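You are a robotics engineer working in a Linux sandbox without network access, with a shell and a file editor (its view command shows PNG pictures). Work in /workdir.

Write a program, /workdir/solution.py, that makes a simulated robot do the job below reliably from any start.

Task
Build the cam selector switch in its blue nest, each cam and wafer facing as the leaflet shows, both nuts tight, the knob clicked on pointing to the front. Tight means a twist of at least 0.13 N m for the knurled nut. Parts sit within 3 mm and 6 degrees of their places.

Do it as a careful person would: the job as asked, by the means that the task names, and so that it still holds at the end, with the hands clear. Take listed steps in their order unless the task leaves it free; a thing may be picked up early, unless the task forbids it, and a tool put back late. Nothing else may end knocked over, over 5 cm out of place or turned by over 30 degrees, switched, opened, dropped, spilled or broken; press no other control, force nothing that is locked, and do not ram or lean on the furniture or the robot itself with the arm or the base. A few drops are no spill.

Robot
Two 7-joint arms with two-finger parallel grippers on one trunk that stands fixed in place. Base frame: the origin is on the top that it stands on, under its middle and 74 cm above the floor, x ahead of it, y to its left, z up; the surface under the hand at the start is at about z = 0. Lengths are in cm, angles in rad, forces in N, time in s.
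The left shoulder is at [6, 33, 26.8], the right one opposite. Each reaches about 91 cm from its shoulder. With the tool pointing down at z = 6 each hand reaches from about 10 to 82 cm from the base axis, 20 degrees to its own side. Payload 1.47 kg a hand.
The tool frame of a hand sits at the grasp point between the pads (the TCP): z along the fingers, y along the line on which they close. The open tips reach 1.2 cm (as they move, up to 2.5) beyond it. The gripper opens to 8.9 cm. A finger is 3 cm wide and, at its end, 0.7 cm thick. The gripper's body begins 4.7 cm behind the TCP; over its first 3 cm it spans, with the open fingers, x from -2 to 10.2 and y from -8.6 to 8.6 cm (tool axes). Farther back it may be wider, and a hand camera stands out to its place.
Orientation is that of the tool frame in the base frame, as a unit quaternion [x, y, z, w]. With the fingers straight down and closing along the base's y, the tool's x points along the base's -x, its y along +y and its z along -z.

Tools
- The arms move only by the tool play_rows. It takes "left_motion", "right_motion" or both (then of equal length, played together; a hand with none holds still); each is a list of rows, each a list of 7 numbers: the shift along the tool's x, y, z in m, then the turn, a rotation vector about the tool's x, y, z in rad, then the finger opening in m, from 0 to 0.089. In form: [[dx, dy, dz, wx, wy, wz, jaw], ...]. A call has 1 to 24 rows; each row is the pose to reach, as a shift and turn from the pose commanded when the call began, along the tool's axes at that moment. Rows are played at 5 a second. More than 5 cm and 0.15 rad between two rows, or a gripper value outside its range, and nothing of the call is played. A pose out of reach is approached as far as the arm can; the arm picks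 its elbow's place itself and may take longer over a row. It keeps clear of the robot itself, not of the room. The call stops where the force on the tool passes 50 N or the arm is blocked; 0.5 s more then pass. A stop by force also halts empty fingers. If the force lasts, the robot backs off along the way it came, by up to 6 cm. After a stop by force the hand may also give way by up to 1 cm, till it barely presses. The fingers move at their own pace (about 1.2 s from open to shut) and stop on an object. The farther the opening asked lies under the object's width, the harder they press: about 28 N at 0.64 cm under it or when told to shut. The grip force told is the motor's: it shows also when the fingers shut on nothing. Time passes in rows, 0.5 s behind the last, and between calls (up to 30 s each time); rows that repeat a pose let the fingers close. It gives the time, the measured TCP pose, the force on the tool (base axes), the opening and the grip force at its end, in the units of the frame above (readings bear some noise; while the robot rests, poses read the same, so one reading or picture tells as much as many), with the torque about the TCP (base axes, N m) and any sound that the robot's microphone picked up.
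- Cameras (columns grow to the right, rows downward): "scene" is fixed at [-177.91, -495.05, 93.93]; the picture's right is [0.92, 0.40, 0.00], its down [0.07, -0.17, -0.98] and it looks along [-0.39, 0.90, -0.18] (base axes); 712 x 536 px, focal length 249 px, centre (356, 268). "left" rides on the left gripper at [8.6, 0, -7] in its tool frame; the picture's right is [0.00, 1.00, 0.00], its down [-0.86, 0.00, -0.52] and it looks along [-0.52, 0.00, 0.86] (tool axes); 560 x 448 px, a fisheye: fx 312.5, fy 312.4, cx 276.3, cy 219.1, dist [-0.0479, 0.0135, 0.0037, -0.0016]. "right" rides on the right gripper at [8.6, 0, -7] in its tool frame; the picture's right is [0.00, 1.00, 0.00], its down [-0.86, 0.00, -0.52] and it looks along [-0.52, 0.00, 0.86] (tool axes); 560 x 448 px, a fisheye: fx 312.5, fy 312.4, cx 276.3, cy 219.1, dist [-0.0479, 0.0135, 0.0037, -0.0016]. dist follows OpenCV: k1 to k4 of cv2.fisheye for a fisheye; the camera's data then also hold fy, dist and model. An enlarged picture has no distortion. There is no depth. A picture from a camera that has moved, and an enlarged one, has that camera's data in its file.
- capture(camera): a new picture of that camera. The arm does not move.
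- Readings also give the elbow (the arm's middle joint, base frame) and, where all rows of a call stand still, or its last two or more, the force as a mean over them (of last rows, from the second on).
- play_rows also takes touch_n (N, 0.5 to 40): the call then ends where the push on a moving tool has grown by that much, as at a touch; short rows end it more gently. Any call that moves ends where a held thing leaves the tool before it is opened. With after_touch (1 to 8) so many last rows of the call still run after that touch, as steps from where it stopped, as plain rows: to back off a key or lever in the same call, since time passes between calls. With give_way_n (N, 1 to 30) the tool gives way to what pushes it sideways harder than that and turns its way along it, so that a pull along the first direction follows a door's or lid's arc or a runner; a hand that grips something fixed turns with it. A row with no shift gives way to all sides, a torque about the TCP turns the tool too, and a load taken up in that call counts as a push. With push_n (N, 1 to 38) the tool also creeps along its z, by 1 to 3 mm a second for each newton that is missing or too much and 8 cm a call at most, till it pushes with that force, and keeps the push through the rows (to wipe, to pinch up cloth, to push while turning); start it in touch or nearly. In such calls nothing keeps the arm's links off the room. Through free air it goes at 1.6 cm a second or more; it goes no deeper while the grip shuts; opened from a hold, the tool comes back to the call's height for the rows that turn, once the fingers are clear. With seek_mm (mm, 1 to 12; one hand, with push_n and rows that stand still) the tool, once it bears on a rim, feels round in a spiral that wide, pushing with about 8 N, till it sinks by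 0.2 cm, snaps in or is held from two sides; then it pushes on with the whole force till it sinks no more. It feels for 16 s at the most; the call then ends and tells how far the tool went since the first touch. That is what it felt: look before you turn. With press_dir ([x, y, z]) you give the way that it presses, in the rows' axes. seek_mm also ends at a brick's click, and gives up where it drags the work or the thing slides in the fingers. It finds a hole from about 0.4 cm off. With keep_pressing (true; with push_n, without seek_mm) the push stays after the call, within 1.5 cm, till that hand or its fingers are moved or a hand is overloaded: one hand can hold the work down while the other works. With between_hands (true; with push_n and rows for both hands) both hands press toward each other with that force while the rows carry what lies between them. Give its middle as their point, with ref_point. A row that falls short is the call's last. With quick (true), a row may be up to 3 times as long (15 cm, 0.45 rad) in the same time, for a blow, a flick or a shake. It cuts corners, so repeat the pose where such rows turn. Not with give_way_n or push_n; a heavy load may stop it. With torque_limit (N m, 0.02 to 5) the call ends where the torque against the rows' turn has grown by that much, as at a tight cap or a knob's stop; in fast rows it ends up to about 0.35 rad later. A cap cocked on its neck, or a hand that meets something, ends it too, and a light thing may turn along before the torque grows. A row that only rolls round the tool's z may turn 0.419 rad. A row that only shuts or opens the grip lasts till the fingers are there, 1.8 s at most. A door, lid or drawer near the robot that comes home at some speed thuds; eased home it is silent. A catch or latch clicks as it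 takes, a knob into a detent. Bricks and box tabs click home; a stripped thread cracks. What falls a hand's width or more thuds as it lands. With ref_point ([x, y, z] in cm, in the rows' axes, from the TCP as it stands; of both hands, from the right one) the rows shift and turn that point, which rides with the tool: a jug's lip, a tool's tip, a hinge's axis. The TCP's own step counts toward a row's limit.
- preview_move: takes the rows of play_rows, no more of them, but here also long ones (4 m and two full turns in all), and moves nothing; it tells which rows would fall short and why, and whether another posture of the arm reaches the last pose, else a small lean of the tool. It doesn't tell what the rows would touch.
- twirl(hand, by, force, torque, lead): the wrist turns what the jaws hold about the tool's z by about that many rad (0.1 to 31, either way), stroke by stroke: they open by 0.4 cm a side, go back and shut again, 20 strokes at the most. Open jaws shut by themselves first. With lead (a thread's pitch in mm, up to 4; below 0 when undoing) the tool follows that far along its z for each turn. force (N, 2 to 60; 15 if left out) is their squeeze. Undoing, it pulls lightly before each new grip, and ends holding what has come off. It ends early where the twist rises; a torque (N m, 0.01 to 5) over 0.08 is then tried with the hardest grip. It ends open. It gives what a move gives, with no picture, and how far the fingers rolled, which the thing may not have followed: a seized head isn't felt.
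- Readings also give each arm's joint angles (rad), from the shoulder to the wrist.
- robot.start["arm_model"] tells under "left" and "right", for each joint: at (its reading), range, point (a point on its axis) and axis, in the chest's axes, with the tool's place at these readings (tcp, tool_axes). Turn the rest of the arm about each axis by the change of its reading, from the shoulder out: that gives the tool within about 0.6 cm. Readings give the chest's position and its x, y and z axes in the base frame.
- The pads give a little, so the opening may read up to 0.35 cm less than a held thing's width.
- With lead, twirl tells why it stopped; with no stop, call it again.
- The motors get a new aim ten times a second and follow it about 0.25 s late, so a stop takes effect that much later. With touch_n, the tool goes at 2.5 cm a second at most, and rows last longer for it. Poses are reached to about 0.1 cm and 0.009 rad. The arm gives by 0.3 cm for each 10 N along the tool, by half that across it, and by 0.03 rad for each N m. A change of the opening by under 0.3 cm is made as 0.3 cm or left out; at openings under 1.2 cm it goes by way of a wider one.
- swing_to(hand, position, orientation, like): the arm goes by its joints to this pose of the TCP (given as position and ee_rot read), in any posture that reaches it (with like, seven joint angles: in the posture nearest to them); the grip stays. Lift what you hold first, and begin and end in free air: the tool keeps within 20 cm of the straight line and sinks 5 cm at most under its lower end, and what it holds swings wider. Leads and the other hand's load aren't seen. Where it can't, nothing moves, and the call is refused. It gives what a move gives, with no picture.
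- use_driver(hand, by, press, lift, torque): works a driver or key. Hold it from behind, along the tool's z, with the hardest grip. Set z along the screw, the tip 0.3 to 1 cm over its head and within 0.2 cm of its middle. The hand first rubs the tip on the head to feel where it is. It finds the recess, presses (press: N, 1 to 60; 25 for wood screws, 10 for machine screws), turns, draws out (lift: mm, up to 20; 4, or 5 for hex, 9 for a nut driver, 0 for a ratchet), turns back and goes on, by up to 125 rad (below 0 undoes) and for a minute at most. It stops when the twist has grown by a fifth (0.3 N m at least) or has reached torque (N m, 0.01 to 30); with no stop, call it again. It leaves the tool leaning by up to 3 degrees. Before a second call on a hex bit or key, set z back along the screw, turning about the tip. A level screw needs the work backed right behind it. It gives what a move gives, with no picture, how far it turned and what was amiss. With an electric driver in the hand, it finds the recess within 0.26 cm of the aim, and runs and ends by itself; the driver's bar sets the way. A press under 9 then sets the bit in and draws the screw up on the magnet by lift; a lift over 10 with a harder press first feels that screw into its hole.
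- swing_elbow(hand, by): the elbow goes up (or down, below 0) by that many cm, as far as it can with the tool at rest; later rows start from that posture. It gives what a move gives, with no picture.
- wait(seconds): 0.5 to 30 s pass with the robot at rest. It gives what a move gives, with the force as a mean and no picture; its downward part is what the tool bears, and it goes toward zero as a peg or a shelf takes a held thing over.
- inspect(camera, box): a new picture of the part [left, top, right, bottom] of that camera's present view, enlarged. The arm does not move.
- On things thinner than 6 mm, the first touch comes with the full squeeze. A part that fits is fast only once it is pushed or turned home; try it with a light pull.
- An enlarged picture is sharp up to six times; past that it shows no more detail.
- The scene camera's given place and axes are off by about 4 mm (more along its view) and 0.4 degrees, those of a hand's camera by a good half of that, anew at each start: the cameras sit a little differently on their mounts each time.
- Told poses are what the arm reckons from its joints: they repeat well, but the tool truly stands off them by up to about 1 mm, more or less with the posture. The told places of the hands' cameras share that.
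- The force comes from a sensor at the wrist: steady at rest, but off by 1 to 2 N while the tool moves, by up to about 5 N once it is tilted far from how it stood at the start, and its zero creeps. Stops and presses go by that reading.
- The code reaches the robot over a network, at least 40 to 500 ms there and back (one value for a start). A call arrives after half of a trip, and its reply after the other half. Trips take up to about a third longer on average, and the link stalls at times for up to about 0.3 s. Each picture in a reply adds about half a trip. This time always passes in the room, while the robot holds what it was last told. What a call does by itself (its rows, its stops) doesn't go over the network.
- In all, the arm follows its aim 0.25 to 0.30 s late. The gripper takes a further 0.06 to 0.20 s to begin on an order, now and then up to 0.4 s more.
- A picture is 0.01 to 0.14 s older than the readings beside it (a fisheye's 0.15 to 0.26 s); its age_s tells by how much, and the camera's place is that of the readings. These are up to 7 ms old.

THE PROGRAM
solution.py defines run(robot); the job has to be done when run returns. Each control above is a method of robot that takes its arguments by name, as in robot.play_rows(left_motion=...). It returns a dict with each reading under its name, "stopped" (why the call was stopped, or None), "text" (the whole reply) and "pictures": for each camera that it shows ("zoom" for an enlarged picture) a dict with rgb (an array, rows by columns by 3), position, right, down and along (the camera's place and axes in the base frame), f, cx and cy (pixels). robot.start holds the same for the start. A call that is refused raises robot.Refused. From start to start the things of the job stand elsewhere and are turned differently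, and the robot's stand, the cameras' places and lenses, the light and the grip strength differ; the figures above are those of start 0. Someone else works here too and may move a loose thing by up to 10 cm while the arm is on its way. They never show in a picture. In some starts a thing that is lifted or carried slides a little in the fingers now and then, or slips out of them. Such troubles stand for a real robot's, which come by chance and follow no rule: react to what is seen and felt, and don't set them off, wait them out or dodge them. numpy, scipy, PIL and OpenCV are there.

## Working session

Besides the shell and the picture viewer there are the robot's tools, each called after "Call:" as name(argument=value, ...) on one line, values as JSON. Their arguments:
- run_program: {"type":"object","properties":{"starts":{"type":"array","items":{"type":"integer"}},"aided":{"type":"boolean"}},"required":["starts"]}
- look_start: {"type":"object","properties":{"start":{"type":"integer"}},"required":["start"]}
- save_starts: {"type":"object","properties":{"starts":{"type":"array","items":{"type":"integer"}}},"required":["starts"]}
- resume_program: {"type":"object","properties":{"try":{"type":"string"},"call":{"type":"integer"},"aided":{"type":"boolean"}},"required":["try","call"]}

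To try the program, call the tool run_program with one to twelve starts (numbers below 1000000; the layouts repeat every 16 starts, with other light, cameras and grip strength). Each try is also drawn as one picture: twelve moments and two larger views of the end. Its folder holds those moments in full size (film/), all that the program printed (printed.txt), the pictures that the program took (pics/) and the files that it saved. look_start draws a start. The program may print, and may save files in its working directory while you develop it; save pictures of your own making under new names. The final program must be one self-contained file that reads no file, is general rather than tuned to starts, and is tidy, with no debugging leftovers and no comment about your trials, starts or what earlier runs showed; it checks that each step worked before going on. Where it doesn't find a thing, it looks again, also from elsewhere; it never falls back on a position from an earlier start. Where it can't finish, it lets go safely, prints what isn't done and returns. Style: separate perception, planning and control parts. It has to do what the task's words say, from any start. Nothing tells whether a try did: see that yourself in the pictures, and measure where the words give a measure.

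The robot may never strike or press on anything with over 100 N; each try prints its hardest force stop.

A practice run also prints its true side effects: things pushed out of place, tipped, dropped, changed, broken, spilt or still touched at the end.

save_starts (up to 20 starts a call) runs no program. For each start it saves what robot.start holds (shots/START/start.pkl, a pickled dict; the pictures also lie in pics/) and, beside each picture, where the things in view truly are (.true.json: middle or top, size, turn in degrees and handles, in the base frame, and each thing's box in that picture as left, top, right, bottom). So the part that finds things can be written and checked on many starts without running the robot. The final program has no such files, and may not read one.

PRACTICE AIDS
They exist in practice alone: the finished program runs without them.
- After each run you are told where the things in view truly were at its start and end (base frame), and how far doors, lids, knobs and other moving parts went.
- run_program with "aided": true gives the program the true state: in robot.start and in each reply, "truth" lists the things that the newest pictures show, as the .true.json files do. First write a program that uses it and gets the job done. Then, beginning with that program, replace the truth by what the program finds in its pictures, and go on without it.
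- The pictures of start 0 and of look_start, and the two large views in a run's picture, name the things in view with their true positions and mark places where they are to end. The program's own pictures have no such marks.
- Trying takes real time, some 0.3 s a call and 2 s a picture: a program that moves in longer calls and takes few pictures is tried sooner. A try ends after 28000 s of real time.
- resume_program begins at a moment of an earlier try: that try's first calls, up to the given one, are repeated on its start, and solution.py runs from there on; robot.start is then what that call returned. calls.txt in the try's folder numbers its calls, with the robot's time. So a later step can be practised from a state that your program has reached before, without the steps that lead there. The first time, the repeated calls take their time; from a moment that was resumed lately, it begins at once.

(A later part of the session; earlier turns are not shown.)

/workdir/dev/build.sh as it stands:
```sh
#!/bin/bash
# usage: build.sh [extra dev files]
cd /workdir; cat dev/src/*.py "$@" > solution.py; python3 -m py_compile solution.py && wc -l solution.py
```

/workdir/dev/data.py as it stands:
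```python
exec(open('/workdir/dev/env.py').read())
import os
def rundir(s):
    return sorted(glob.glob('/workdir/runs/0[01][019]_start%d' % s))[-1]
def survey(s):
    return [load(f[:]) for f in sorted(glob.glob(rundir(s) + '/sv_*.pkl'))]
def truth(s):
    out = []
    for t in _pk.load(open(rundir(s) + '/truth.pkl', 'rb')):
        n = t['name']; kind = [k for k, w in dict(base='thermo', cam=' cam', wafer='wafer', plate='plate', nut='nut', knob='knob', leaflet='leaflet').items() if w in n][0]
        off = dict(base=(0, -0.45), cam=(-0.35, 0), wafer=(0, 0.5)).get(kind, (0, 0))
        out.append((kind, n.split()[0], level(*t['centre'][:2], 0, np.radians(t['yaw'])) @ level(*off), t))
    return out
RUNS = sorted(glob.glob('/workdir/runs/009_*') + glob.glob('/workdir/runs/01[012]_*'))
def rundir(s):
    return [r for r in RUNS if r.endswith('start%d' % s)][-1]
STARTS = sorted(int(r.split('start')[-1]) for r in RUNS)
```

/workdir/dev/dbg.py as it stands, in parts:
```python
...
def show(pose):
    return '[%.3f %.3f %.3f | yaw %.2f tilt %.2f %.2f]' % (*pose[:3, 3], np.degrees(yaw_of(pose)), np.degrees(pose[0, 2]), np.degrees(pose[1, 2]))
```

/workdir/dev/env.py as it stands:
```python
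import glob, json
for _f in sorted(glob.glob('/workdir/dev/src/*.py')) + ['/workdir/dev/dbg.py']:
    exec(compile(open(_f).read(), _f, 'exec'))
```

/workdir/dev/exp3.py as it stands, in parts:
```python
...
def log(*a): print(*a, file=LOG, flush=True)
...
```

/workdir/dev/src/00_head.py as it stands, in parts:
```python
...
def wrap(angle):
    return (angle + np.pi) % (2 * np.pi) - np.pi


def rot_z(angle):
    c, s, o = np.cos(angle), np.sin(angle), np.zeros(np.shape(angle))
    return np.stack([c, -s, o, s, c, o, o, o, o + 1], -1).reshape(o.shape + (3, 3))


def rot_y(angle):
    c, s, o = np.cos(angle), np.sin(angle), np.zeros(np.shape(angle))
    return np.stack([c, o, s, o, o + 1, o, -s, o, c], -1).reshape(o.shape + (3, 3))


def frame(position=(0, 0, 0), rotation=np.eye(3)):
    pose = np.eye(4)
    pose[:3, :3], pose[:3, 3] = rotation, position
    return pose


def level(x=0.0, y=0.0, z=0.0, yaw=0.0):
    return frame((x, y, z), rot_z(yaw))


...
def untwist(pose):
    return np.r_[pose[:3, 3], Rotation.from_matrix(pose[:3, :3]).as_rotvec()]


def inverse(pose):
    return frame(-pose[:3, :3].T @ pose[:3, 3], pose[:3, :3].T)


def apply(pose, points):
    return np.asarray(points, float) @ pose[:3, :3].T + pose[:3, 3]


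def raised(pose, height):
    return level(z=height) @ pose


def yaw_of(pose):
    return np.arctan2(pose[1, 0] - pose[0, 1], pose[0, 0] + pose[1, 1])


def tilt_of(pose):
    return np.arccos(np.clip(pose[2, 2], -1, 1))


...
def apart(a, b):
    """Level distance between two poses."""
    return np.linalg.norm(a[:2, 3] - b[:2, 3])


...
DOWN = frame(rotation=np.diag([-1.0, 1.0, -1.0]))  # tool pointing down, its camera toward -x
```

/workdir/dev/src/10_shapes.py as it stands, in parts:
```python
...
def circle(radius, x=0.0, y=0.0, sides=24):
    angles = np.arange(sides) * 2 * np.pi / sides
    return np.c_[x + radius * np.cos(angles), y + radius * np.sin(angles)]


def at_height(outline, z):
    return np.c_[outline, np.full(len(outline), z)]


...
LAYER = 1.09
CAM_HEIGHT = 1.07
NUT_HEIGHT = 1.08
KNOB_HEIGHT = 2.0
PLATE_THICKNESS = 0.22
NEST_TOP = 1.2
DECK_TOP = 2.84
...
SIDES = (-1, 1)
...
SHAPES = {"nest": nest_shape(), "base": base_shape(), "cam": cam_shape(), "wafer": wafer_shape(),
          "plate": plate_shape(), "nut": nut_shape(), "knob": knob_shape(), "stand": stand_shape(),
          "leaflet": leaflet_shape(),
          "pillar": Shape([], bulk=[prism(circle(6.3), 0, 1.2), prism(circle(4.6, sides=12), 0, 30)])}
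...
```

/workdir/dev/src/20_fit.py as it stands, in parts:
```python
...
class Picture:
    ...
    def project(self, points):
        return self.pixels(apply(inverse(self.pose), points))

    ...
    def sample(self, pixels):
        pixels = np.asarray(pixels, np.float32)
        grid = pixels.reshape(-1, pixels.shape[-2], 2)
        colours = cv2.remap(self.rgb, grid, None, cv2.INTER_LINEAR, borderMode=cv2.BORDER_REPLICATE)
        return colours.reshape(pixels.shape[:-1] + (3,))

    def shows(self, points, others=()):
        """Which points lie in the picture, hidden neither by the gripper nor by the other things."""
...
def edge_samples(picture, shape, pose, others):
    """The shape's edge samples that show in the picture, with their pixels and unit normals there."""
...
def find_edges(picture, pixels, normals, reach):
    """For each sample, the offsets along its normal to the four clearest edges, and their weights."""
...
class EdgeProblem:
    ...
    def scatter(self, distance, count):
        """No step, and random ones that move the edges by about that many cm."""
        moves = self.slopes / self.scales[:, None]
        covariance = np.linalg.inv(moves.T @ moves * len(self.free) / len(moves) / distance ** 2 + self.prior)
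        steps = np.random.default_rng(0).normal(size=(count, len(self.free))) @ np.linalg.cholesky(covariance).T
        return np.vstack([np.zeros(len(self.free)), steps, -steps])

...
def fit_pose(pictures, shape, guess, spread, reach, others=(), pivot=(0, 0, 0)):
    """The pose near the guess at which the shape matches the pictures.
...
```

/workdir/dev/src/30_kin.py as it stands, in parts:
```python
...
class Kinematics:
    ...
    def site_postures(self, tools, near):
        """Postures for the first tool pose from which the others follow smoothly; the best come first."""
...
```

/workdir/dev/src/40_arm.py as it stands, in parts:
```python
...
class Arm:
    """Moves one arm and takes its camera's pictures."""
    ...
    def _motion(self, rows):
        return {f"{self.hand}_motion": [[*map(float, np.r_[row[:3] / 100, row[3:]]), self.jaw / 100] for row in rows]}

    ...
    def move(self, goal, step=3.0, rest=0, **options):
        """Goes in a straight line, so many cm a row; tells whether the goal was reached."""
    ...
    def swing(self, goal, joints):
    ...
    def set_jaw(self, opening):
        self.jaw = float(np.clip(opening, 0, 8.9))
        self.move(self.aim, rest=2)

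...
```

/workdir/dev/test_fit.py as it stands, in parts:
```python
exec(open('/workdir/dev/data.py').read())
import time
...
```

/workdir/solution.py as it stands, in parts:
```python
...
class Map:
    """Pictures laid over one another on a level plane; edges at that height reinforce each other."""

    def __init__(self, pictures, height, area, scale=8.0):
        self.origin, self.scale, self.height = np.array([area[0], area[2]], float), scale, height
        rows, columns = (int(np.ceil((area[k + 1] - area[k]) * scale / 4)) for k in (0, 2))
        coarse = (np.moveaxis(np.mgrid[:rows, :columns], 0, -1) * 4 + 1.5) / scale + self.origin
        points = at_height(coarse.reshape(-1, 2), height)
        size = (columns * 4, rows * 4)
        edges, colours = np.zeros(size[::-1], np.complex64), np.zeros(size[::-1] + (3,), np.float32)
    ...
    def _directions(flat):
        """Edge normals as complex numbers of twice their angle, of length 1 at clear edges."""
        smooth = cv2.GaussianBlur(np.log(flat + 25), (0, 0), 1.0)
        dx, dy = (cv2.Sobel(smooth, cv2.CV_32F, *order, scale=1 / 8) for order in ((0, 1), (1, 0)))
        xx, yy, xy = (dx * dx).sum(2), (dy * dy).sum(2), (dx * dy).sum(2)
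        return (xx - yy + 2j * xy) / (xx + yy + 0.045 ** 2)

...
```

View /tmp/a.png

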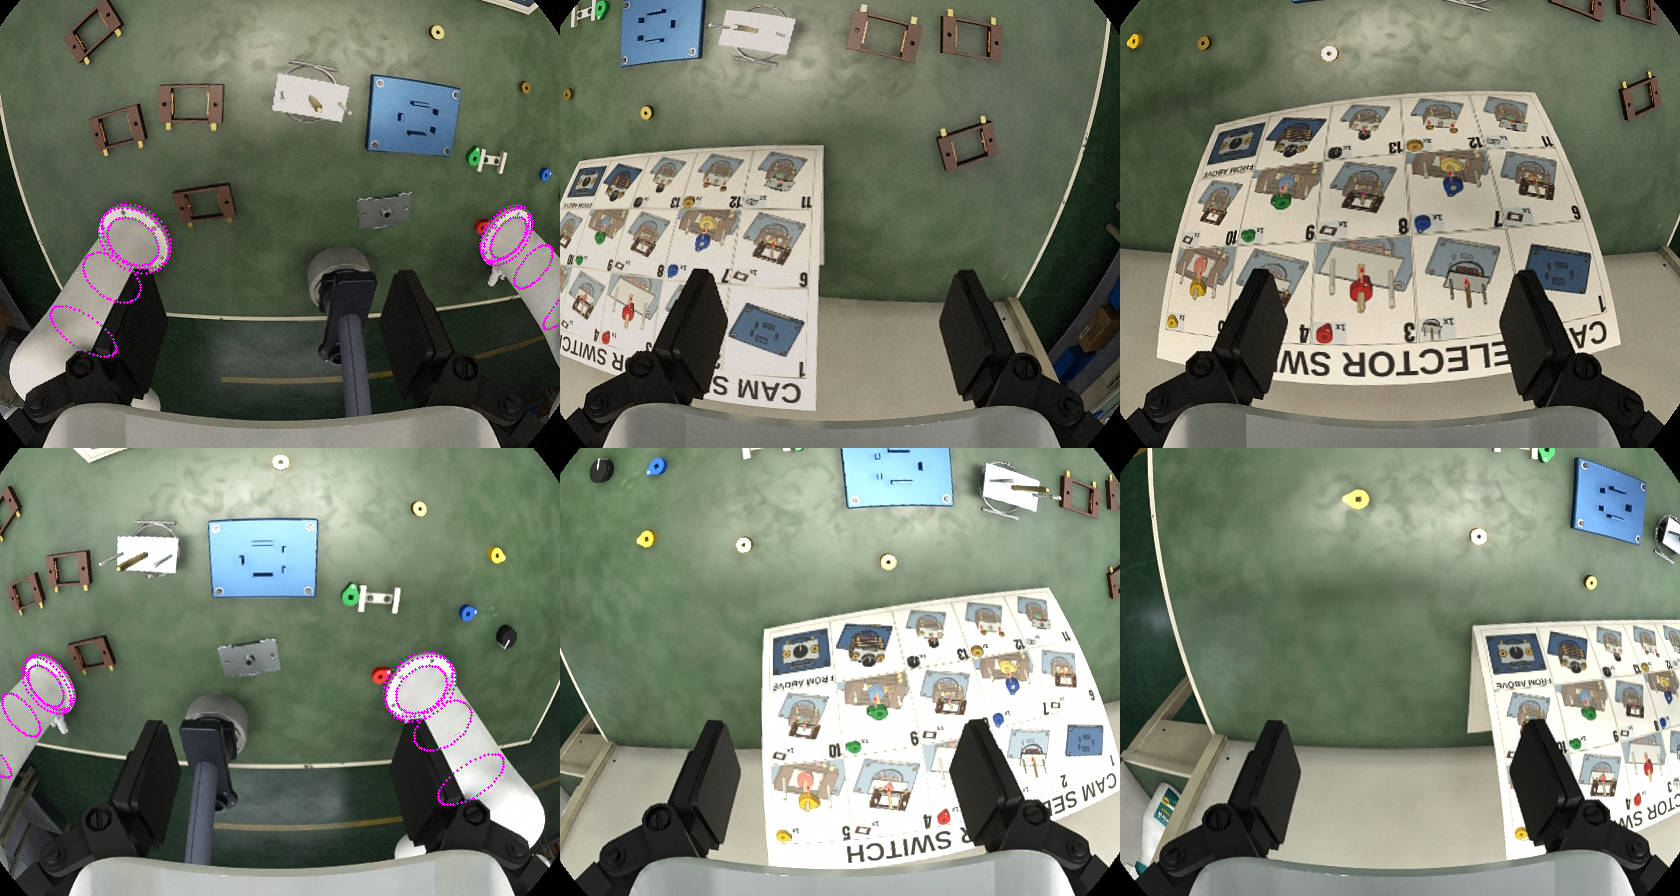

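```bash
cd /workdir; cat > dev/src/22_detect.py <<'E'
class Map:
    """Pictures laid over one another on a level plane; edges at that height reinforce each other."""

    def __init__(self, pictures, height, area, others=(), scale=8.0):
        self.origin, self.scale = np.array([area[0], area[2]], float), scale
        rows, columns = (int(np.ceil((area[k + 1] - area[k]) * scale / 4)) for k in (0, 2))
        coarse = (np.moveaxis(np.mgrid[:rows, :columns], 0, -1) * 4 + 1.5) / scale + self.origin
        points = at_height(coarse.reshape(-1, 2), height)
        size = (columns * 4, rows * 4)
        edges, colours = np.zeros(size[::-1], np.complex64), np.zeros(size[::-1] + (3,), np.float32)
        total = np.full(size[::-1], 1e-6, np.float32)
        for picture in pictures:
            rays = picture.pose[:3, 3] - points
            detail = picture.data["f"] * rays[:, 2] / (rays ** 2).sum(1)
            weight = (np.minimum(detail / 10, 1) ** 3 * picture.shows(points, others)).reshape(rows, columns)
            weight = cv2.resize(cv2.erode(weight.astype(np.float32), np.ones((3, 3))), size)
            if weight.max() < 0.02:
                continue
            flat = picture.sample(cv2.resize(picture.project(points).reshape(rows, columns, 2), size))
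            edges += weight * self._directions(flat)
            colours += weight[..., None] * flat
            total += weight
        self.edges, self.colours, self.seen = edges / (total + 0.02), colours / total[..., None], total > 0.02

    @staticmethod
    def _directions(flat):
        """Edge normals as complex numbers of twice their angle, of length 1 at clear edges."""
        smooth = cv2.GaussianBlur(np.log(flat + 25), (0, 0), 1.0)
        dx, dy = (cv2.Sobel(smooth, cv2.CV_32F, *order, scale=1 / 8) for order in ((0, 1), (1, 0)))
        xx, yy, xy = (dx * dx).sum(2), (dy * dy).sum(2), (dx * dy).sum(2)
        return (xx - yy + 2j * xy) / (xx + yy + 0.045 ** 2)

    def tint(self, pose, spots):
        """Redness, blueness and brightness at spots on a thing, less those of the bench round it."""
        def median(outline):
            cells = np.rint((apply(pose, at_height(outline, 0))[:, :2] - self.origin) * self.scale).astype(int)
            cells = tuple(np.clip(cells, 0, np.array(self.seen.shape) - 1).T)
            colours = self.colours[cells][self.seen[cells]] if self.seen[cells].any() else np.zeros((1, 3))
            return np.median(np.log(colours + 12) @ np.array([[1, -1, 0], [0, -1, 1], [1 / 3] * 3]).T, axis=0)

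        reach = np.linalg.norm(spots, axis=1).max()
        return median(spots) - median(np.r_[circle(reach + 1.5), circle(reach + 2.5), circle(reach + 3.5)])

    def match(self, points, tangents, weights, yaws, spacing):
        """Where an outline shows: its score and level pose at each peak; the best come first."""
        pad = int(np.linalg.norm(points, axis=1).max() * self.scale) + 2
        rows, columns = self.edges.shape
        size = [cv2.getOptimalDFTSize(n + pad) for n in (rows, columns)]
        spectrum = fft.fft2(self.edges, size)
        best, best_yaw = np.full((rows, columns), -np.inf, np.float32), np.zeros((rows, columns), np.float32)
        for yaw in yaws:
            cells = np.rint(points @ rot_z(yaw)[:2, :2].T * self.scale).astype(int)
            kernel = np.zeros(size, np.complex64)
            np.add.at(kernel, tuple(cells.T), -weights * (tangents * np.exp(1j * yaw)) ** 2)
            score = fft.ifft2(spectrum * fft.fft2(kernel).conj()).real[:rows, :columns]
            best_yaw[score > best] = yaw
            best = np.maximum(best, score)
        tops = np.argwhere((best == ndimage.maximum_filter(best, int(2 * spacing * self.scale) + 1)) & (best > 0.1))
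        peaks = [(best[tuple(c)], level(*(self.origin + c / self.scale), 0, best_yaw[tuple(c)])) for c in tops]
        return sorted(peaks, key=lambda peak: -peak[0])


@dataclass
class Look:
    """How a kind of thing is told from above."""
    top: float                 # the height of its upper outline
    period: float              # the turn after which that outline repeats; 0 if it is round
    spots: np.ndarray          # places on it that have its colour
    turns: int = 1             # how many yaws the outline leaves open


ENDS = np.array([(i * x, y) for i in SIDES for x in (2.75, 3.75) for y in (-1.6, -0.8, 0.8, 1.6)])
LOOKS = {"nest": Look(NEST_TOP, np.pi, circle(3.8)), "stand": Look(0.97, np.pi, ENDS[[1, 2, 9, 10]] * (0.87, 1)),
         "base": Look(DECK_TOP, np.pi, ENDS, 2), "wafer": Look(LAYER, np.pi, ENDS, 2),
         "plate": Look(PLATE_THICKNESS, np.pi, ENDS), "cam": Look(CAM_HEIGHT, 2 * np.pi, circle(0.8)),
         "knob": Look(KNOB_HEIGHT, 0, circle(1.2), 48), "nut": Look(NUT_HEIGHT, 0, circle(0.65))}

# By name: the kind, how many there are, and the tint against the bench with its usual scatter.
METAL = ((0.11, 0.2, 0.55), (0.15, 0.2, 0.35))
CATALOGUE = {"nest": ("nest", 1, ((-0.3, 0.6, 0.4), (0.25, 0.3, 0.4))),
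             "wafer": ("wafer", 4, ((0.34, 0.07, -0.1), (0.15, 0.2, 0.3))),
             "base": ("base", 1, METAL), "plate": ("plate", 1, METAL), "stand": ("stand", 1, METAL),
             "red cam": ("cam", 1, ((1.15, 0.08, 0.1), (0.4, 0.3, 0.4))),
             "yellow cam": ("cam", 1, ((0.18, -0.7, 0.45), (0.18, 0.4, 0.35))),
             "blue cam": ("cam", 1, ((-0.32, 0.8, 0.25), (0.25, 0.35, 0.4))),
             "green cam": ("cam", 1, ((-0.62, -0.34, 0.16), (0.25, 0.25, 0.4))),
             "knob": ("knob", 1, ((0.15, 0.19, -0.29), (0.18, 0.2, 0.35))),
             "nut": ("nut", 2, ((0.18, -0.25, 0.45), (0.18, 0.3, 0.3)))}
BENCH = (0, 62, -76, 76)


@dataclass(eq=False)
class Thing:
    name: str
    kind: str
    pose: np.ndarray

    @property
    def shape(self):
        return SHAPES[self.kind]


def bodies(things, near=None, reach=np.inf):
    """Shapes and poses of the things, or of those within reach of a pose."""
    return [(thing.shape, thing.pose) for thing in things
            if near is None or apart(thing.pose, near) < reach + thing.shape.radius]


def clearest(pictures, shape, pose, others, count=3):
    """The pictures that show the shape best."""
    points = apply(pose, shape.points[::max(1, len(shape.points) // 30)])
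    worth = [p.shows(points, others).mean() ** 2 * p.data["f"] / np.linalg.norm(p.pose[:3, 3] - pose[:3, 3])
             for p in pictures]
    return [pictures[i] for i in np.argsort(worth)[::-1][:count] if worth[i] > 0.4 * max(worth)]


def edge_support(pictures, shape, pose, others):
    """How many of the shape's edge samples lie on edges in the pictures, less a third of them all."""
    support = 0.0
    for picture in pictures:
        _, pixels, normals = edge_samples(picture, shape, pose, others)
        if len(pixels):
            width = max(1.5, 0.08 * picture.data["f"] / np.linalg.norm(picture.pose[:3, 3] - pose[:3, 3]))
            offsets, weights = find_edges(picture, pixels, normals, 2 * width)
            support += ((weights * np.exp(-(offsets / width) ** 2)).max(1) - 1 / 3).sum()
    return support


def best_turn(pictures, shape, pose, count, others=()):
    """Of so many yaws round the circle, the pose with the one that the pictures bear out best."""
    poses = [pose @ level(yaw=2 * np.pi * k / count) for k in range(count)]
    return max(poses, key=lambda turned: edge_support(pictures, shape, turned, others)) if count > 1 else pose


def overlap(thing, other):
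    """Whether one of the things reaches over the middle of the other."""
    def covers(a, b):
        middle = apply(inverse(a.pose), b.pose[:3, 3])[:2]
        return (middle > a.shape.low[:2] - 0.3).all() and (middle < a.shape.high[:2] + 0.3).all()

    return covers(thing, other) or covers(other, thing)


def find_leaflet(pictures):
    """The leaflet's easel, by its straight front edge and the ends of that."""
    along = np.arange(-26, 26.01, 0.125)
    weights = np.where(np.abs(along) <= 21, 1.0, -1.0) / (42 * 8)
    chart = Map(pictures, 0.1, (30, 66, -60, 60))
    peaks = chart.match(np.c_[along, 0 * along], np.ones(len(along)), weights, np.arange(-2.1, -1.04, 0.008), 3)
    spots = np.array([(x, y) for x in np.linspace(-19, 19, 20) for y in (0.5, 1.0)])
    for score, pose in peaks:
        if score > 0.3 and (chart.tint(pose, spots) - chart.tint(pose, -spots))[2] > 0.25:
            return Thing("leaflet", "leaflet", pose)
    return None


class Finder:
    """Finds things on the bench by their outlines and colours, and confirms them by their edges."""

    def __init__(self, pictures, area, known):
        self.pictures, self.area, self.known = pictures, area, list(known)
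        self.screens = bodies(thing for thing in known if thing.kind in ("leaflet", "pillar"))
        self.maps, self.peaks = {}, {}

    def _map(self, height):
        key = round(height * 2)
        if key not in self.maps:
            self.maps[key] = Map(self.pictures, height, self.area, self.screens)
        return self.maps[key]

    def _candidates(self, name):
        kind, _, (tint, scatter) = CATALOGUE[name]
        shape, look = SHAPES[kind], LOOKS[kind]
        chart = self._map(look.top)
        if kind not in self.peaks:
            top = shape.drawn & (np.abs(shape.points[:, 2] - look.top) < 0.03) & (np.abs(shape.tangents[:, 2]) < 0.01)
            yaws = np.arange(0, look.period, min(0.3 / shape.radius, 0.17)) if look.period else [0.0]
            self.peaks[kind] = chart.match(shape.points[top, :2], shape.tangents[top, :2] @ (1, 1j), 1 / top.sum(),
                                           yaws, 0.5 * shape.radius)[:40]
        rated = [(score - 0.04 * (((chart.tint(pose, look.spots) - tint) / scatter) ** 2).sum(), pose)
                 for score, pose in self.peaks[kind]]
        return sorted(rated, key=lambda candidate: -candidate[0])

    def _confirm(self, thing):
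        others = bodies(self.known, thing.pose, 25)
        pictures = clearest(self.pictures, thing.shape, thing.pose, others)
        if not pictures:
            return 0.0
        look, lean = LOOKS[thing.kind], 0.1 * (thing.kind == "plate")
        spread = (0.4, 0.4, 0.1 + 4 * lean, lean, lean, 0.15 * bool(look.period))
        fit = fit_pose(pictures, thing.shape, thing.pose, spread, 0.5, others)
        thing.pose = best_turn(pictures, thing.shape, fit.pose, look.turns, others)
        return fit.share

    def find(self, name, count):
        """Up to so many things of that name which are none of the known ones."""
        found = []
        for score, pose in self._candidates(name):
            if len(found) == count or score < 0.15:
                break
            thing = Thing(name, CATALOGUE[name][0], pose)
            if not any(overlap(thing, other) for other in self.known):
                share = self._confirm(thing)
                DBG.append((name, score, share, thing.pose))
                if share > 0.6:
                    found.append(thing)
                    self.known.append(thing)
        return found
DBG = []


E
cat > dev/test_detect.py <<'E'
exec(open('/workdir/dev/data.py').read())
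import time, sys
for s in (list(map(int, sys.argv[1:])) or STARTS):
    pics = survey(s); t = time.time()
    known = [Thing('pillar', 'pillar', level(x, y)) for x, y in ((6, 33), (6, -33), (0, 0))]
    leaf = find_leaflet(pics); t1 = time.time()
    T = truth(s)
    L = [p for k, w, p, r in T if k == 'leaflet'][0]
    print('start', s, 'leaflet', None if leaf is None else show(leaf.pose), 'true', show(L), '%.1f' % (t1 - t))
    if leaf: known.append(leaf)
    F = Finder(pics, BENCH, known); DBG.clear()
    line = ''
    for name, (kind, n, _) in CATALOGUE.items():
        DBG.clear()
        found = F.find(name, n + (1 if '-x' in os.environ.get('X', '') else 0))
        if len(found) < n: line += ' MISSING-' + name
        for nm, score, share, pose in DBG:
            c = [(apart(p, pose), p) for k, w, p, r in T if k == kind and (kind != 'cam' or w == name.split()[0])]
            line += ' %s %.2f/%.2f' % (nm.split()[0][:4], score, share)
            if c:
                d, p = min(c, key=lambda c: c[0]); dy = np.degrees(wrap(yaw_of(pose) - yaw_of(p)))
                if kind == 'plate': dy = (dy + 90) % 180 - 90
                if kind == 'nut': dy = 0
                if d > 0.45 or abs(dy) > 8: line += '(!!%.1f,%d)' % (d, dy)
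            if kind == 'plate' and tilt_of(pose) > 0.05: line += '(tilt %.2f z %.2f)' % (tilt_of(pose), pose[2, 3])
    print(line, '%.1fs' % (time.time() - t1))
E
python3 dev/test_detect.py
```

```text
start 0 leaflet [50.750 -8.875 0.000 | yaw -90.99 tilt 0.00 0.00] true [60.200 -8.800 0.000 | yaw -90.00 tilt 0.00 0.00] 1.4
 nest 0.64/0.78 wafe 0.54/0.86 wafe 0.45/0.87 wafe 0.42/0.75 wafe 0.36/0.81 base 0.69/0.95 plat 0.56/0.79 stan 0.52/0.81 red 0.47/0.82 yell 0.60/0.80 blue 0.57/0.83 gree 0.50/0.84 knob 0.50/0.84 nut 0.67/0.95 nut 0.55/0.82 10.1s
start 1 leaflet [50.000 -20.125 0.000 | yaw -93.74 tilt 0.00 0.00] true [59.800 -20.700 0.000 | yaw -94.00 tilt 0.00 0.00] 1.3
 nest 0.49/0.67 wafe 0.40/0.84 wafe 0.40/0.76 wafe 0.38/0.88 wafe 0.34/0.88 base 0.60/0.93 plat 0.59/0.78(tilt 0.09 z -0.43) stan 0.49/0.80 red 0.51/0.96(!!0.6,0) yell 0.42/0.76(!!0.5,-8) blue 0.64/0.96(!!0.5,0) gree 0.34/0.85(!!0.5,-5) knob 0.33/0.70(!!0.5,5) nut 0.34/0.78(!!0.5,0) nut 0.32/0.67(!!0.5,0) 10.2s
start 2 leaflet [50.500 -25.125 0.000 | yaw -92.36 tilt 0.00 0.00] true [60.100 -24.700 0.000 | yaw -92.00 tilt 0.00 0.00] 1.3
 nest 0.71/0.92 wafe 0.59/0.88 wafe 0.56/0.93 wafe 0.48/0.85 wafe 0.46/0.85 base 0.79/0.90 plat 0.66/0.92 stan 0.65/0.85 red 0.70/0.96 yell 0.68/0.82 blue 0.66/0.93 gree 0.65/0.93 knob 0.41/0.86 nut 0.71/0.90 nut 0.68/0.93 10.5s
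start 3 leaflet [49.750 -24.125 0.000 | yaw -84.11 tilt 0.00 0.00] true [59.200 -23.200 0.000 | yaw -84.00 tilt 0.00 0.00] 1.3
 nest 0.78/0.91 wafe 0.57/0.92 wafe 0.56/0.96 wafe 0.51/0.95 wafe 0.47/0.87 base 0.69/0.97 plat 0.67/0.86(tilt 0.14 z 0.61) stan 0.62/0.92 red 0.73/0.93 yell 0.68/0.95 blue 0.77/0.98 gree 0.67/0.96 knob 0.52/0.91 nut 0.77/0.98 nut 0.76/0.97 10.6s
start 4 leaflet [47.250 -28.500 0.000 | yaw -105.20 tilt 0.00 0.00] true [56.400 -30.600 0.000 | yaw -105.00 tilt 0.00 0.00] 1.4
 nest 0.65/0.90 wafe 0.58/0.96 wafe 0.53/0.90 wafe 0.53/0.94 wafe 0.48/0.88 base 0.68/0.98 plat 0.33/0.89(tilt 0.16 z 0.47) stan 0.53/0.96 red 0.72/0.96 yell 0.78/0.91 blue 0.72/0.97 gree 0.68/0.98 knob 0.57/0.91 nut 0.75/0.99 nut 0.75/0.98 11.1s
start 5 leaflet [47.125 -14.000 0.000 | yaw -88.24 tilt 0.00 0.00] true [56.800 -13.100 0.000 | yaw -88.00 tilt 0.00 0.00] 1.4
 nest 0.75/0.88 wafe 0.47/0.87 wafe 0.43/0.84 wafe 0.39/0.90 wafe 0.35/0.82 base 0.58/0.93 plat 0.64/0.90 stan 0.58/0.90 red 0.70/0.94 yell 0.60/0.81 blue 0.67/0.84 gree 0.63/0.97 knob 0.50/0.86(!!0.0,-8) nut 0.75/0.91 nut 0.73/0.91 10.6s
start 6 leaflet [43.375 -6.125 0.000 | yaw -85.03 tilt 0.00 0.00] true [52.700 -5.200 0.000 | yaw -85.00 tilt 0.00 0.00] 1.3
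 nest 0.61/0.84 wafe 0.59/0.91 wafe 0.52/0.90 wafe 0.51/0.92 wafe 0.45/0.88 base 0.65/0.77 plat 0.37/0.96(!!0.5,0)(tilt 0.07 z -0.51) stan 0.53/0.89 red 0.58/0.93 yell 0.42/0.84 blue 0.58/0.91 gree 0.51/0.98 knob 0.58/0.80 nut 0.48/0.87 nut 0.48/0.87 10.2s
start 7 leaflet [48.625 -21.375 0.000 | yaw -85.94 tilt 0.00 0.00] true [58.100 -20.700 0.000 | yaw -86.00 tilt 0.00 0.00] 1.4
 nest 0.64/0.86 wafe 0.55/0.88 wafe 0.52/0.87 wafe 0.50/0.93 wafe 0.44/0.84 base 0.75/0.87 plat 0.53/0.96 stan 0.63/0.84 red 0.68/0.88 yell 0.77/0.90 blue 0.69/0.89 gree 0.58/0.95 knob 0.61/0.86 nut 0.68/0.90 nut 0.57/0.85 10.7s
start 8 leaflet [42.625 -10.750 0.000 | yaw -104.28 tilt 0.00 0.00] true [51.800 -12.800 0.000 | yaw -104.00 tilt 0.00 0.00] 1.4
 nest 0.70/0.90 wafe 0.44/0.87 wafe 0.38/0.79 wafe 0.37/0.72(!!0.5,0) wafe 0.36/0.91 base 0.64/0.91 plat 0.82/0.93 stan 0.67/0.93 red 0.72/0.92 yell 0.76/0.92 blue 0.80/0.95 gree 0.77/0.97 knob 0.60/0.89 nut 0.80/0.98 nut 0.79/0.99 10.5s
start 9 leaflet [38.875 -9.000 0.000 | yaw -85.94 tilt 0.00 0.00] true [48.400 -8.200 0.000 | yaw -86.00 tilt 0.00 0.00] 1.4
 nest 0.77/0.91 wafe 0.57/0.89 wafe 0.45/0.77 wafe 0.44/0.82 wafe 0.41/0.85 base 0.54/0.94 plat 0.30/0.85(tilt 0.17 z 0.08) stan 0.51/0.97 red 0.63/0.97 yell 0.63/0.95 blue 0.71/0.96 gree 0.54/0.84 knob 0.31/0.82 nut 0.50/0.95 nut 0.20/0.62(!!76.8,0) 10.7s
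start 10 leaflet [51.250 19.125 0.000 | yaw -89.61 tilt 0.00 0.00] true [60.700 19.300 0.000 | yaw -90.00 tilt 0.00 0.00] 1.4
 nest 0.72/0.89 wafe 0.60/0.87 wafe 0.58/0.89 wafe 0.53/0.96 wafe 0.49/0.91 base 0.67/0.97 plat 0.75/0.93 stan 0.70/0.87 red 0.65/0.88 yell 0.68/0.93 blue 0.71/0.96 gree 0.64/0.90 knob 0.54/0.91 nut 0.79/0.91 nut 0.79/0.95 10.4s
start 11 leaflet [47.875 0.375 0.000 | yaw -98.78 tilt 0.00 0.00] true [57.300 -0.900 0.000 | yaw -99.00 tilt 0.00 0.00] 1.4
 nest 0.71/0.81 wafe 0.58/0.91 wafe 0.54/0.83 wafe 0.49/0.87 wafe 0.41/0.85 base 0.59/0.89 plat 0.60/0.86(tilt 0.07 z 0.19) stan 0.63/0.78 red 0.58/0.79 yell 0.73/0.86 blue 0.65/0.81 gree 0.64/0.90 knob 0.55/0.77 nut 0.73/0.88 nut 0.71/0.92 10.9s
start 12 leaflet [48.500 -8.875 0.000 | yaw -96.49 tilt 0.00 0.00] true [58.200 -10.000 0.000 | yaw -96.00 tilt 0.00 0.00] 1.4
 nest 0.72/0.86 wafe 0.55/0.89 wafe 0.47/0.93 wafe 0.43/0.85 wafe 0.38/0.94 base 0.52/0.93 plat 0.65/0.90(tilt 0.06 z -0.05) stan 0.59/0.90 red 0.56/0.74 yell 0.55/0.77 blue 0.64/0.97 gree 0.49/0.93 knob 0.25/0.84 nut 0.76/0.97 nut 0.63/0.81 10.9s
start 13 leaflet [50.250 1.375 0.000 | yaw -85.03 tilt 0.00 0.00] true [59.700 2.000 0.000 | yaw -86.00 tilt 0.00 0.00] 1.4
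 nest 0.61/0.79 wafe 0.57/0.96 wafe 0.55/0.85 wafe 0.51/0.88 wafe 0.50/0.89 base 0.74/0.83 plat 0.58/0.87(tilt 0.06 z -0.25) stan 0.55/0.85 red 0.63/0.95(!!0.5,0) yell 0.64/0.79 blue 0.70/0.97 gree 0.56/0.82 knob 0.37/0.71 nut 0.66/0.87 nut 0.58/0.87 10.4s
start 14 leaflet [43.500 -8.750 0.000 | yaw -85.03 tilt 0.00 0.00] true [53.200 -7.800 0.000 | yaw -85.00 tilt 0.00 0.00] 1.4
 nest 0.60/0.94 wafe 0.45/0.87 wafe 0.41/0.85 wafe 0.38/0.87 wafe 0.32/0.82 base 0.68/0.90 plat 0.64/0.87(tilt 0.07 z -0.25) stan 0.48/0.94 red 0.54/0.92 yell 0.63/0.85 blue 0.62/0.90 gree 0.54/0.92 knob 0.45/0.92 nut 0.67/0.86 nut 0.54/0.88 10.7s
start 15 leaflet [49.500 -0.250 0.000 | yaw -90.99 tilt 0.00 0.00] true [59.000 -0.900 0.000 | yaw -92.00 tilt 0.00 0.00] 1.4
 nest 0.69/0.85 wafe 0.56/0.88 wafe 0.55/0.87 wafe 0.50/0.89 wafe 0.38/0.82 base 0.69/0.83 plat 0.59/0.88 stan 0.53/0.89 red 0.57/0.80 yell 0.61/0.81 blue 0.51/0.89 gree 0.46/0.79 knob 0.51/0.76 nut 0.66/1.00 nut 0.53/0.85 10.4s
start 16 leaflet [50.750 -8.875 0.000 | yaw -90.07 tilt 0.00 0.00] true [60.200 -8.800 0.000 | yaw -90.00 tilt 0.00 0.00] 1.4
 nest 0.60/0.76 wafe 0.54/0.87 wafe 0.53/0.81 wafe 0.50/0.83 wafe 0.37/0.84 base 0.67/0.95 plat 0.67/0.83(tilt 0.05 z 0.44) stan 0.54/0.76 red 0.50/0.86 yell 0.56/0.76 blue 0.62/0.96 gree 0.51/0.80 knob 0.42/0.78 nut 0.71/0.98 nut 0.70/0.89 9.7s
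start 27 leaflet [47.875 0.625 0.000 | yaw -98.78 tilt 0.00 0.00] true [57.300 -0.900 0.000 | yaw -99.00 tilt 0.00 0.00] 1.3
 nest 0.68/0.77 wafe 0.41/0.89 wafe 0.40/0.85 wafe 0.39/0.86 wafe 0.26/0.75 base 0.64/0.92 plat 0.55/0.96(tilt 0.06 z -0.45) stan 0.50/0.84 red 0.52/0.89 yell 0.70/0.90 blue 0.68/0.96 gree 0.56/0.90 knob 0.58/0.89(!!0.2,-11) nut 0.60/0.87 nut 0.59/0.81 9.6s
start 28 leaflet [49.000 -8.500 0.000 | yaw -96.94 tilt 0.00 0.00] true [58.100 -10.000 0.000 | yaw -96.00 tilt 0.00 0.00] 1.3
 nest 0.55/0.83 wafe 0.55/0.83(!!0.5,0) wafe 0.51/0.90 wafe 0.44/0.82 wafe 0.41/0.88 base 0.41/0.94 plat 0.39/0.94 stan 0.49/0.93 red 0.46/0.83 yell 0.64/0.82(!!0.5,0) blue 0.64/0.96(!!0.5,4) gree 0.48/0.90 knob 0.36/0.79(!!0.6,2) nut 0.53/0.90 nut 0.53/0.90 10.1s
start 29 leaflet [50.375 1.250 0.000 | yaw -85.94 tilt 0.00 0.00] true [59.700 2.000 0.000 | yaw -86.00 tilt 0.00 0.00] 1.3
 nest 0.69/0.83 wafe 0.55/0.94 wafe 0.53/0.90 wafe 0.51/0.83 wafe 0.46/0.83 base 0.71/0.86 plat 0.62/0.88 stan 0.58/0.95 red 0.58/0.91 yell 0.67/0.98 blue 0.67/0.93 gree 0.67/0.98 knob 0.50/0.88 nut 0.71/0.99 nut 0.68/0.99 10.3s
start 30 leaflet [43.625 -8.875 0.000 | yaw -85.03 tilt 0.00 0.00] true [53.200 -7.800 0.000 | yaw -85.00 tilt 0.00 0.00] 1.3
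 nest 0.73/0.96 wafe 0.60/0.91 wafe 0.49/0.88 wafe 0.45/0.83 wafe 0.37/0.82 base 0.74/0.94 plat 0.65/0.94(tilt 0.06 z 0.01) stan 0.67/0.91 red 0.70/0.90 yell 0.71/0.93 blue 0.66/0.95 gree 0.64/0.96 knob 0.42/0.88 nut 0.72/0.85 nut 0.69/0.91 10.5s
```

```bash
cd /workdir; cat > dev/exp4.py <<'E'
LOG = open('log.txt', 'w')
def log(*a): print(*a, file=LOG, flush=True)
def goto(arm, tools):
    for c, q in arm.kinematics.site_postures(tools, arm.joints):
        if arm.swing(tools[0], q):
            return True
    log('cannot go', arm.hand, tools[0][:3,3]); return False
def run(robot):
    arms = {h: Arm(robot, h) for h in ('left', 'right')}
    def park(a):
        s = 1 if a.hand == 'left' else -1
        goto(a, [level(18, 60 * s, 30, np.pi + s * 1.1) @ DOWN])
    for a in arms.values():
        if a.tool[2, 3] < 29: a.move(raised(a.aim, 30 - a.tool[2, 3]))
        a.set_jaw(3.3)
        park(a)
    seen = set(); data = []
    for h, a in arms.items():
        for az in (1.2, 0.3):
            def pose(r, lean, rel):
                # rel = 0: camera away from the pillar; the tool's back leans toward its own +x by lean
                return level(6, -33, 0, az) @ level(r, 0, 0.5, rel + np.pi) @ DOWN @ frame(rotation=rot_y(-lean)) @ level(z=-2.5)
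            for lean, rel in [(0, 0), (0, .8), (0, 1.57), (0, 2.4), (0, 3.14), (0, -.8), (0, -1.57), (.2, 0), (.35, 0), (.5, 0), (.65, 0), (.35, .5), (.35, -.5), (.5, .5), (.5, -.5), (.5, 1.0), (.5, -1.0), (-.35, 3.14), (-.6, 3.14)]:
                if not goto(a, [raised(pose(22, lean, rel), 17), pose(22, lean, rel), pose(11, lean, rel)]):
                    if not goto(a, [raised(pose(22, lean, rel), 17), pose(22, lean, rel)]): continue
                lo, hi = 5.0, 21.0
                for k in range(6):
                    r = (lo + hi) / 2
                    text = robot.preview_move(**a._motion([untwist(inverse(a.aim) @ g) for g in (pose(22, lean, rel), pose(r, lean, rel))]))['text']
                    if 'every row is in reach' in text: hi = r
                    else: lo = r; why = text
                log(h, az, lean, rel, 'r %.2f' % hi, a.joints.round(2), '|', why[:330].replace('\n', ' '))
                data.append((h, az, lean, rel, hi, pose(hi, lean, rel), a.joints))
        park(a)
    _pk.dump(data, open('pillar.pkl', 'wb'))
E
dev/build.sh dev/dbg.py dev/exp4.py
```

```text
943 solution.py
```

Call:
run_program(starts=[0])

```text
start 0: the program ran to its end; ended at 285 s after 532 calls; force stops 0; side effects: none; picture: runs/013_start0/film.png
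truly, at the start (base frame, cm): oven thermostat middle [14.8, -2.4, 5.1], turned -31.0 degrees; red switch cam middle [31.9, -17.7, 0.5], turned 26.0 degrees; contact wafer middle [15.1, 20.1, 0.5], turned -85.0 degrees; yellow switch cam middle [35.0, -32.6, 0.5], turned -46.0 degrees; contact wafer middle [41.6, 20.5, 0.5], turned -60.0 degrees; blue switch cam middle [19.3, -32.1, 0.5], turned -85.0 degrees; contact wafer middle [25.4, 42.2, 0.5], turned -139.0 degrees; green switch cam middle [30.4, -26.4, 0.5], turned -168.0 degrees; contact wafer middle [44.8, 40.4, 0.5], turned -109.0 degrees; selector front plate middle [29.9, 13.3, 0.7], turned 180.0 degrees; knurled nut middle [21.5, -13.0, 0.6], turned -128.0 degrees; knurled nut middle [44.2, -19.5, 0.6], turned -96.0 degrees; selector knob middle [25.1, -43.4, 1.0], turned 48.0 degrees; selector switch leaflet middle [60.2, -8.8, 13.3], turned -90.0 degrees
truly, at the end (base frame, cm): oven thermostat middle [14.8, -2.4, 5.1], turned -31.0 degrees; red switch cam middle [31.9, -17.7, 0.5], turned 26.0 degrees; contact wafer middle [15.1, 20.1, 0.5], turned -85.0 degrees; yellow switch cam middle [35.0, -32.6, 0.5], turned -46.0 degrees; contact wafer middle [41.6, 20.5, 0.5], turned -60.0 degrees; blue switch cam middle [19.3, -32.1, 0.5], turned -85.0 degrees; contact wafer middle [25.4, 42.2, 0.5], turned -139.0 degrees; green switch cam middle [30.4, -26.4, 0.5], turned -168.0 degrees; contact wafer middle [44.8, 40.4, 0.5], turned -109.0 degrees; selector front plate middle [29.9, 13.3, 0.7], turned 180.0 degrees; knurled nut middle [21.5, -13.0, 0.6], turned -128.0 degrees; knurled nut middle [44.2, -19.5, 0.6], turned -96.0 degrees; selector knob middle [25.1, -43.4, 1.0], turned 48.0 degrees
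DBG refused it found no way there; nothing moved
DBG refused it found no way there; nothing moved
DBG refused it found no way there; nothing moved
DBG refused it found no way there; nothing moved
DBG refused it found no way there; nothing moved
DBG refused it found no way there; nothing moved
DBG refused it found no way there; nothing moved
DBG refused it found no way there; nothing moved
DBG refused it found no way there; nothing moved
DBG refused it found no way there; nothing moved
DBG refused it found no way there; nothing moved
DBG refused it found no way there; nothing moved
DBG refused it found no way there; nothing moved
DBG refused it found no way there; nothing moved
DBG refused it found no way there; nothing moved
DBG refused it found no way there; nothing moved
DBG refused it found no way there; nothing moved
DBG refused it found no way there; nothing moved
DBG refused it found no way there; nothing moved
DBG refused it found no way there; nothing moved
DBG refused it found no way there; nothing moved
DBG refused it found no way there; nothing moved
```

```bash
cd /workdir; cut -c1-95 runs/013_start0/log.txt | sed 's/  */ /g' | cut -d'|' -f1; cut -d'|' -f2 runs/013_start0/log.txt | sed 's/[0-9.-]\+/N/g' | sort | uniq -c | sort -rn | head -8
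```

```text
left 1.2 0 0 r 17.50 [-0.22 -0.15 1.58 2.12 0.18 1.03 2.46] 
left 1.2 0 0.8 r 17.50 [-0.11 0.25 1.58 2.11 -0.28 1.05 -2.67] 
left 1.2 0 1.57 r 17.50 [ 0.11 0.02 1.29 2.12 -0.02 1.02 -2.1 ] 
left 1.2 0 2.4 r 17.50 [-0.04 0.03 1.45 2.12 -0.04 1.02 -1.25] 
cannot go left [ 13.972 -12.495 20. ]
cannot go left [ 13.972 -12.495 20. ]
left 1.2 0 -0.8 r 17.50 [ 0.39 0.01 1.01 2.12 -0. 1.02 1.8 ] 
left 1.2 0 -1.57 r 17.50 [ 0.04 0.03 1.37 2.12 -0.03 1.02 1.05] 
left 1.2 0.2 0 r 11.50 [ 0.9 -0.13 0.44 2.3 0.23 0.8 2.4 ] 
left 1.2 0.35 0 r 8.00 [ 0.93 -0.2 0.39 2.42 0.46 0.67 2.19] 
left 1.2 0.5 0 r 7.50 [ 0.99 -0.25 0.32 2.51 0.72 0.56 1.95] 
left 1.2 0.65 0 r 7.00 [ 1.07 -0.27 0.23 2.58 1.05 0.5 1.64] 
left 1.2 0.35 0.5 r 13.50 [ 0.51 0.29 1.07 1.91 2.74 -0.77 0.32] 
left 1.2 0.35 -0.5 r 8.75 [ 0.36 -0.14 0.87 2.27 0.56 0.91 1.59] 
left 1.2 0.5 0.5 r 7.50 [ 0.7 -0.36 0.74 2.6 0.66 0.38 2.6 ] 
left 1.2 0.5 -0.5 r 8.50 [ 0.78 -0.11 0.4 2.33 0.7 0.87 1.44] 
left 1.2 0.5 1.0 r 21.00 [ 1.46 -0.25 0. 2.56 -0.56 0.46 -2.17] 
left 1.2 0.5 -1.0 r 9.75 [1.09 0.08 0.06 2.08 0.53 1.16 1.1 ] 
left 1.2 -0.35 3.14 r 12.75 [ 1.17 -0.19 0.15 2.42 0.38 0.65 -0.9 ] 
left 1.2 -0.6 3.14 r 9.00 [ 1.28 -0.26 0.03 2.57 0.86 0.47 -1.35] 
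left 0.3 0 0 r 17.25 [ 1.2 0.58 0.04 1.31 -0.03 1.24 1.55] 
left 0.3 0 0.8 r 17.25 [ 1.19 0.58 0.06 1.31 -0.03 1.24 2.35] 
left 0.3 0 1.57 r 17.00 [ 0.55 0.93 1.2 1.25 -0.85 1.48 -2.77] 
left 0.3 0 2.4 r 17.25 [ 0.91 0.63 0.48 1.3 -0.29 1.27 -2.19] 
cannot go left [ 27.017 -26.499 20. ]
cannot go left [ 27.017 -26.499 20. ]
left 0.3 0 -0.8 r 17.25 [ 1.01 0.6 0.32 1.31 -0.19 1.25 0.83] 
left 0.3 0 -1.57 r 17.25 [ 1.04 0.6 0.28 1.31 -0.17 1.25 0.06] 
left 0.3 0.2 0 r 12.00 [1.02 0.61 0.19 1.29 0.1 1.26 1.45] 
left 0.3 0.35 0 r 9.00 [0.98 0.65 0.18 1.25 0.25 1.31 1.35] 
left 0.3 0.5 0 r 8.25 [0.95 0.68 0.14 1.23 0.41 1.36 1.25] 
left 0.3 0.65 0 r 7.75 [0.87 0.74 0.18 1.18 0.51 1.43 1.19] 
left 0.3 0.35 0.5 r 9.50 [1.09 0.47 0.03 1.56 0.37 1.02 1.74] 
left 0.3 0.35 -0.5 r 10.00 [ 1.12 0.88 -0.03 0.82 0.3 1.66 0.9 ] 
left 0.3 0.5 0.5 r 9.00 [ 1.15 0.45 -0.1 1.62 0.63 1.01 1.54] 
cannot go left [ 28.192 -26.737 19.694]
cannot go left [ 28.192 -26.737 19.694]
left 0.3 0.5 1.0 r 10.00 [ 1.18 0.3 -0.03 1.88 0.56 0.63 2.05] 
cannot go left [ 27.934 -27.271 19.694]
cannot go left [ 27.934 -27.271 19.694]
left 0.3 -0.35 3.14 r 13.50 [ 1.04 0.64 0.08 1.25 0.3 1.32 -1.83] 
left 0.3 -0.6 3.14 r 9.75 [ 0.91 0.72 0.16 1.19 0.48 1.41 -1.93] 
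right 1.2 0 0 r 15.75 [-0.53 -1.12 0.96 2.56 -2.3 -1.49 1.88] 
right 1.2 0 0.8 r 15.50 [-0.5 -1.06 0.97 2.55 -2.33 -1.44 1.13] 
right 1.2 0 1.57 r 15.50 [-0.48 -1.02 0.97 2.54 -2.35 -1.42 0.39] 
right 1.2 0 2.4 r 15.50 [ 0.68 -0.33 0.4 2.43 -2.99 -1.02 0.53] 
right 1.2 0 3.14 r 17.00 [ 0.67 -0.33 0.41 2.44 -2.98 -1.02 -0.22] 
right 1.2 0 -0.8 r 15.50 [ 0.7 -0.33 0.4 2.43 -3. -1.02 -2.54] 
right 1.2 0 -1.57 r 15.50 [ 0.62 -0.34 0.45 2.43 -2.97 -1.02 -1.81] 
right 1.2 0.2 0 r 11.50 [-0.29 -0.43 1.21 2.31 -2.79 -1.21 2.62] 
right 1.2 0.35 0 r 7.75 [-0.63 -0.52 1.52 2.22 -2.75 -1.34 2.56] 
right 1.2 0.5 0 r 7.75 [ 0.27 -0.53 0.83 2.45 0.26 1.58 -0.34] 
right 1.2 0.65 0 r 7.00 [ 0.39 -0.26 0.76 2.35 0.11 1.64 -0.15] 
right 1.2 0.35 0.5 r 8.25 [-0.45 -0.63 1.41 2.24 -2.77 -1.3 2.13] 
right 1.2 0.35 -0.5 r 8.75 [-0.75 -0.68 1.4 2.28 -2.55 -1.44 2.71] 
right 1.2 0.5 0.5 r 7.50 [-0.6 -0.65 1.62 2.15 -2.83 -1.37 2.21] 
right 1.2 0.5 -0.5 r 8.50 [ 0.77 -0.39 0.23 2.5 0.21 1.52 0.2 ] 
right 1.2 0.5 1.0 r 21.00 [-0.33 -0.86 1.39 2.25 -2.76 -1.29 1.7 ] 
right 1.2 0.5 -1.0 r 10.00 [-0.13 -0.75 0.82 2.55 0.62 1.72 0.11] 
right 1.2 -0.35 3.14 r 12.50 [-0.12 0.45 1.6 2.21 2.8 -1.31 0.5 ] 
right 1.2 -0.6 3.14 r 9.25 [-0.77 0.53 2.08 2.38 -0.28 1.65 -2.76] 
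right 0.3 0 0 r 16.25 [-1.5 0.66 2.24 2.48 2.59 -1.17 -2.35] 
right 0.3 0 0.8 r 19.25 [-1.24 0.93 2.18 2.53 2.4 -1.35 -2.85] 
right 0.3 0 1.57 r 15.00 [ 0.81 -0.33 -0.4 2.43 3. -1.02 1.77] 
right 0.3 0 2.4 r 13.00 [ 1.14 -0.4 -0.64 2.44 2.88 -1.04 1.11] 
right 0.3 0 3.14 r 17.75 [ 0.77 -0.33 -0.37 2.44 3. -1.02 0.19] 
right 0.3 0 -0.8 r 12.50 [ 0.82 -0.33 -0.41 2.43 2.99 -1.02 -2.13] 
right 0.3 0 -1.57 r 15.00 [ 0.84 -0.33 -0.42 2.43 2.98 -1.02 -1.35] 
right 0.3 0.2 0 r 11.75 [-1.29 0.5 1.92 2.32 2.73 -1.24 -2.54] 
right 0.3 0.35 0 r 8.75 [-1.01 0.5 1.62 2.22 2.76 -1.33 -2.58] 
right 0.3 0.5 0 r 8.25 [-0.79 0.58 1.41 2.13 2.77 -1.43 -2.57] 
right 0.3 0.65 0 r 8.00 [-0.33 -0.23 0.6 2.35 0.08 1.63 -0.1 ] 
right 0.3 0.35 0.5 r 9.50 [-1.35 -0.63 1.41 2.24 -2.77 -1.3 2.14] 
right 0.3 0.35 -0.5 r 9.75 [-1.65 -0.67 1.4 2.28 -2.55 -1.44 2.71] 
right 0.3 0.5 0.5 r 9.00 [-1.5 -0.66 1.61 2.15 -2.83 -1.37 2.21] 
right 0.3 0.5 -0.5 r 9.50 [-0.79 -0.56 0.8 2.47 0.41 1.62 -0.07] 
right 0.3 0.5 1.0 r 10.00 [ 1.01 -0.52 -0.32 2.59 -0.41 1.51 -0.42] 
right 0.3 0.5 -1.0 r 10.25 [-0.43 -0.52 0.34 2.58 0.41 1.52 0.41] 
right 0.3 -0.35 3.14 r 13.50 [-1.02 0.44 1.59 2.21 2.81 -1.31 0.49] 
right 0.3 -0.6 3.14 r 10.00 [-1.59 0.61 2.02 2.37 -0.33 1.68 -2.69] 
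     15  right hand would fall short: row N (row N: the arm would meet the robot's body; short by N cm and N rad; no clear posture reaches the last pose from here)
     14  left hand would fall short: row N (row N: the arm would meet the other arm; short by N cm and N rad; no clear posture reaches the last pose from here; it does with the tool turned by [N, N, N] rad about the base axes)
     12  right hand would fall short: row N (row N: the arm would meet the robot's body; short by N cm and N rad; no clear posture reaches the last pose from here; it does with the tool turned by [N, N, N] rad about the base axes)
     12  left hand would fall short: row N (row N: the arm would meet the robot's body; short by N cm and N rad; no clear posture reaches the last pose from here)
     10  right hand would fall short: row N (row N: the arm would meet the robot's body; short by N cm and N rad; another posture of the arm reaches the last pose)
      4 cannot go left [ N N  N]
      4 cannot go left [ N N  N   ]
      4  left hand would fall short: row N (row N: the arm would meet the robot's body; short by N cm and N rad; no clear posture reaches the last pose from here; it does with the tool turned by [N, N, N] rad about the base axes)
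```

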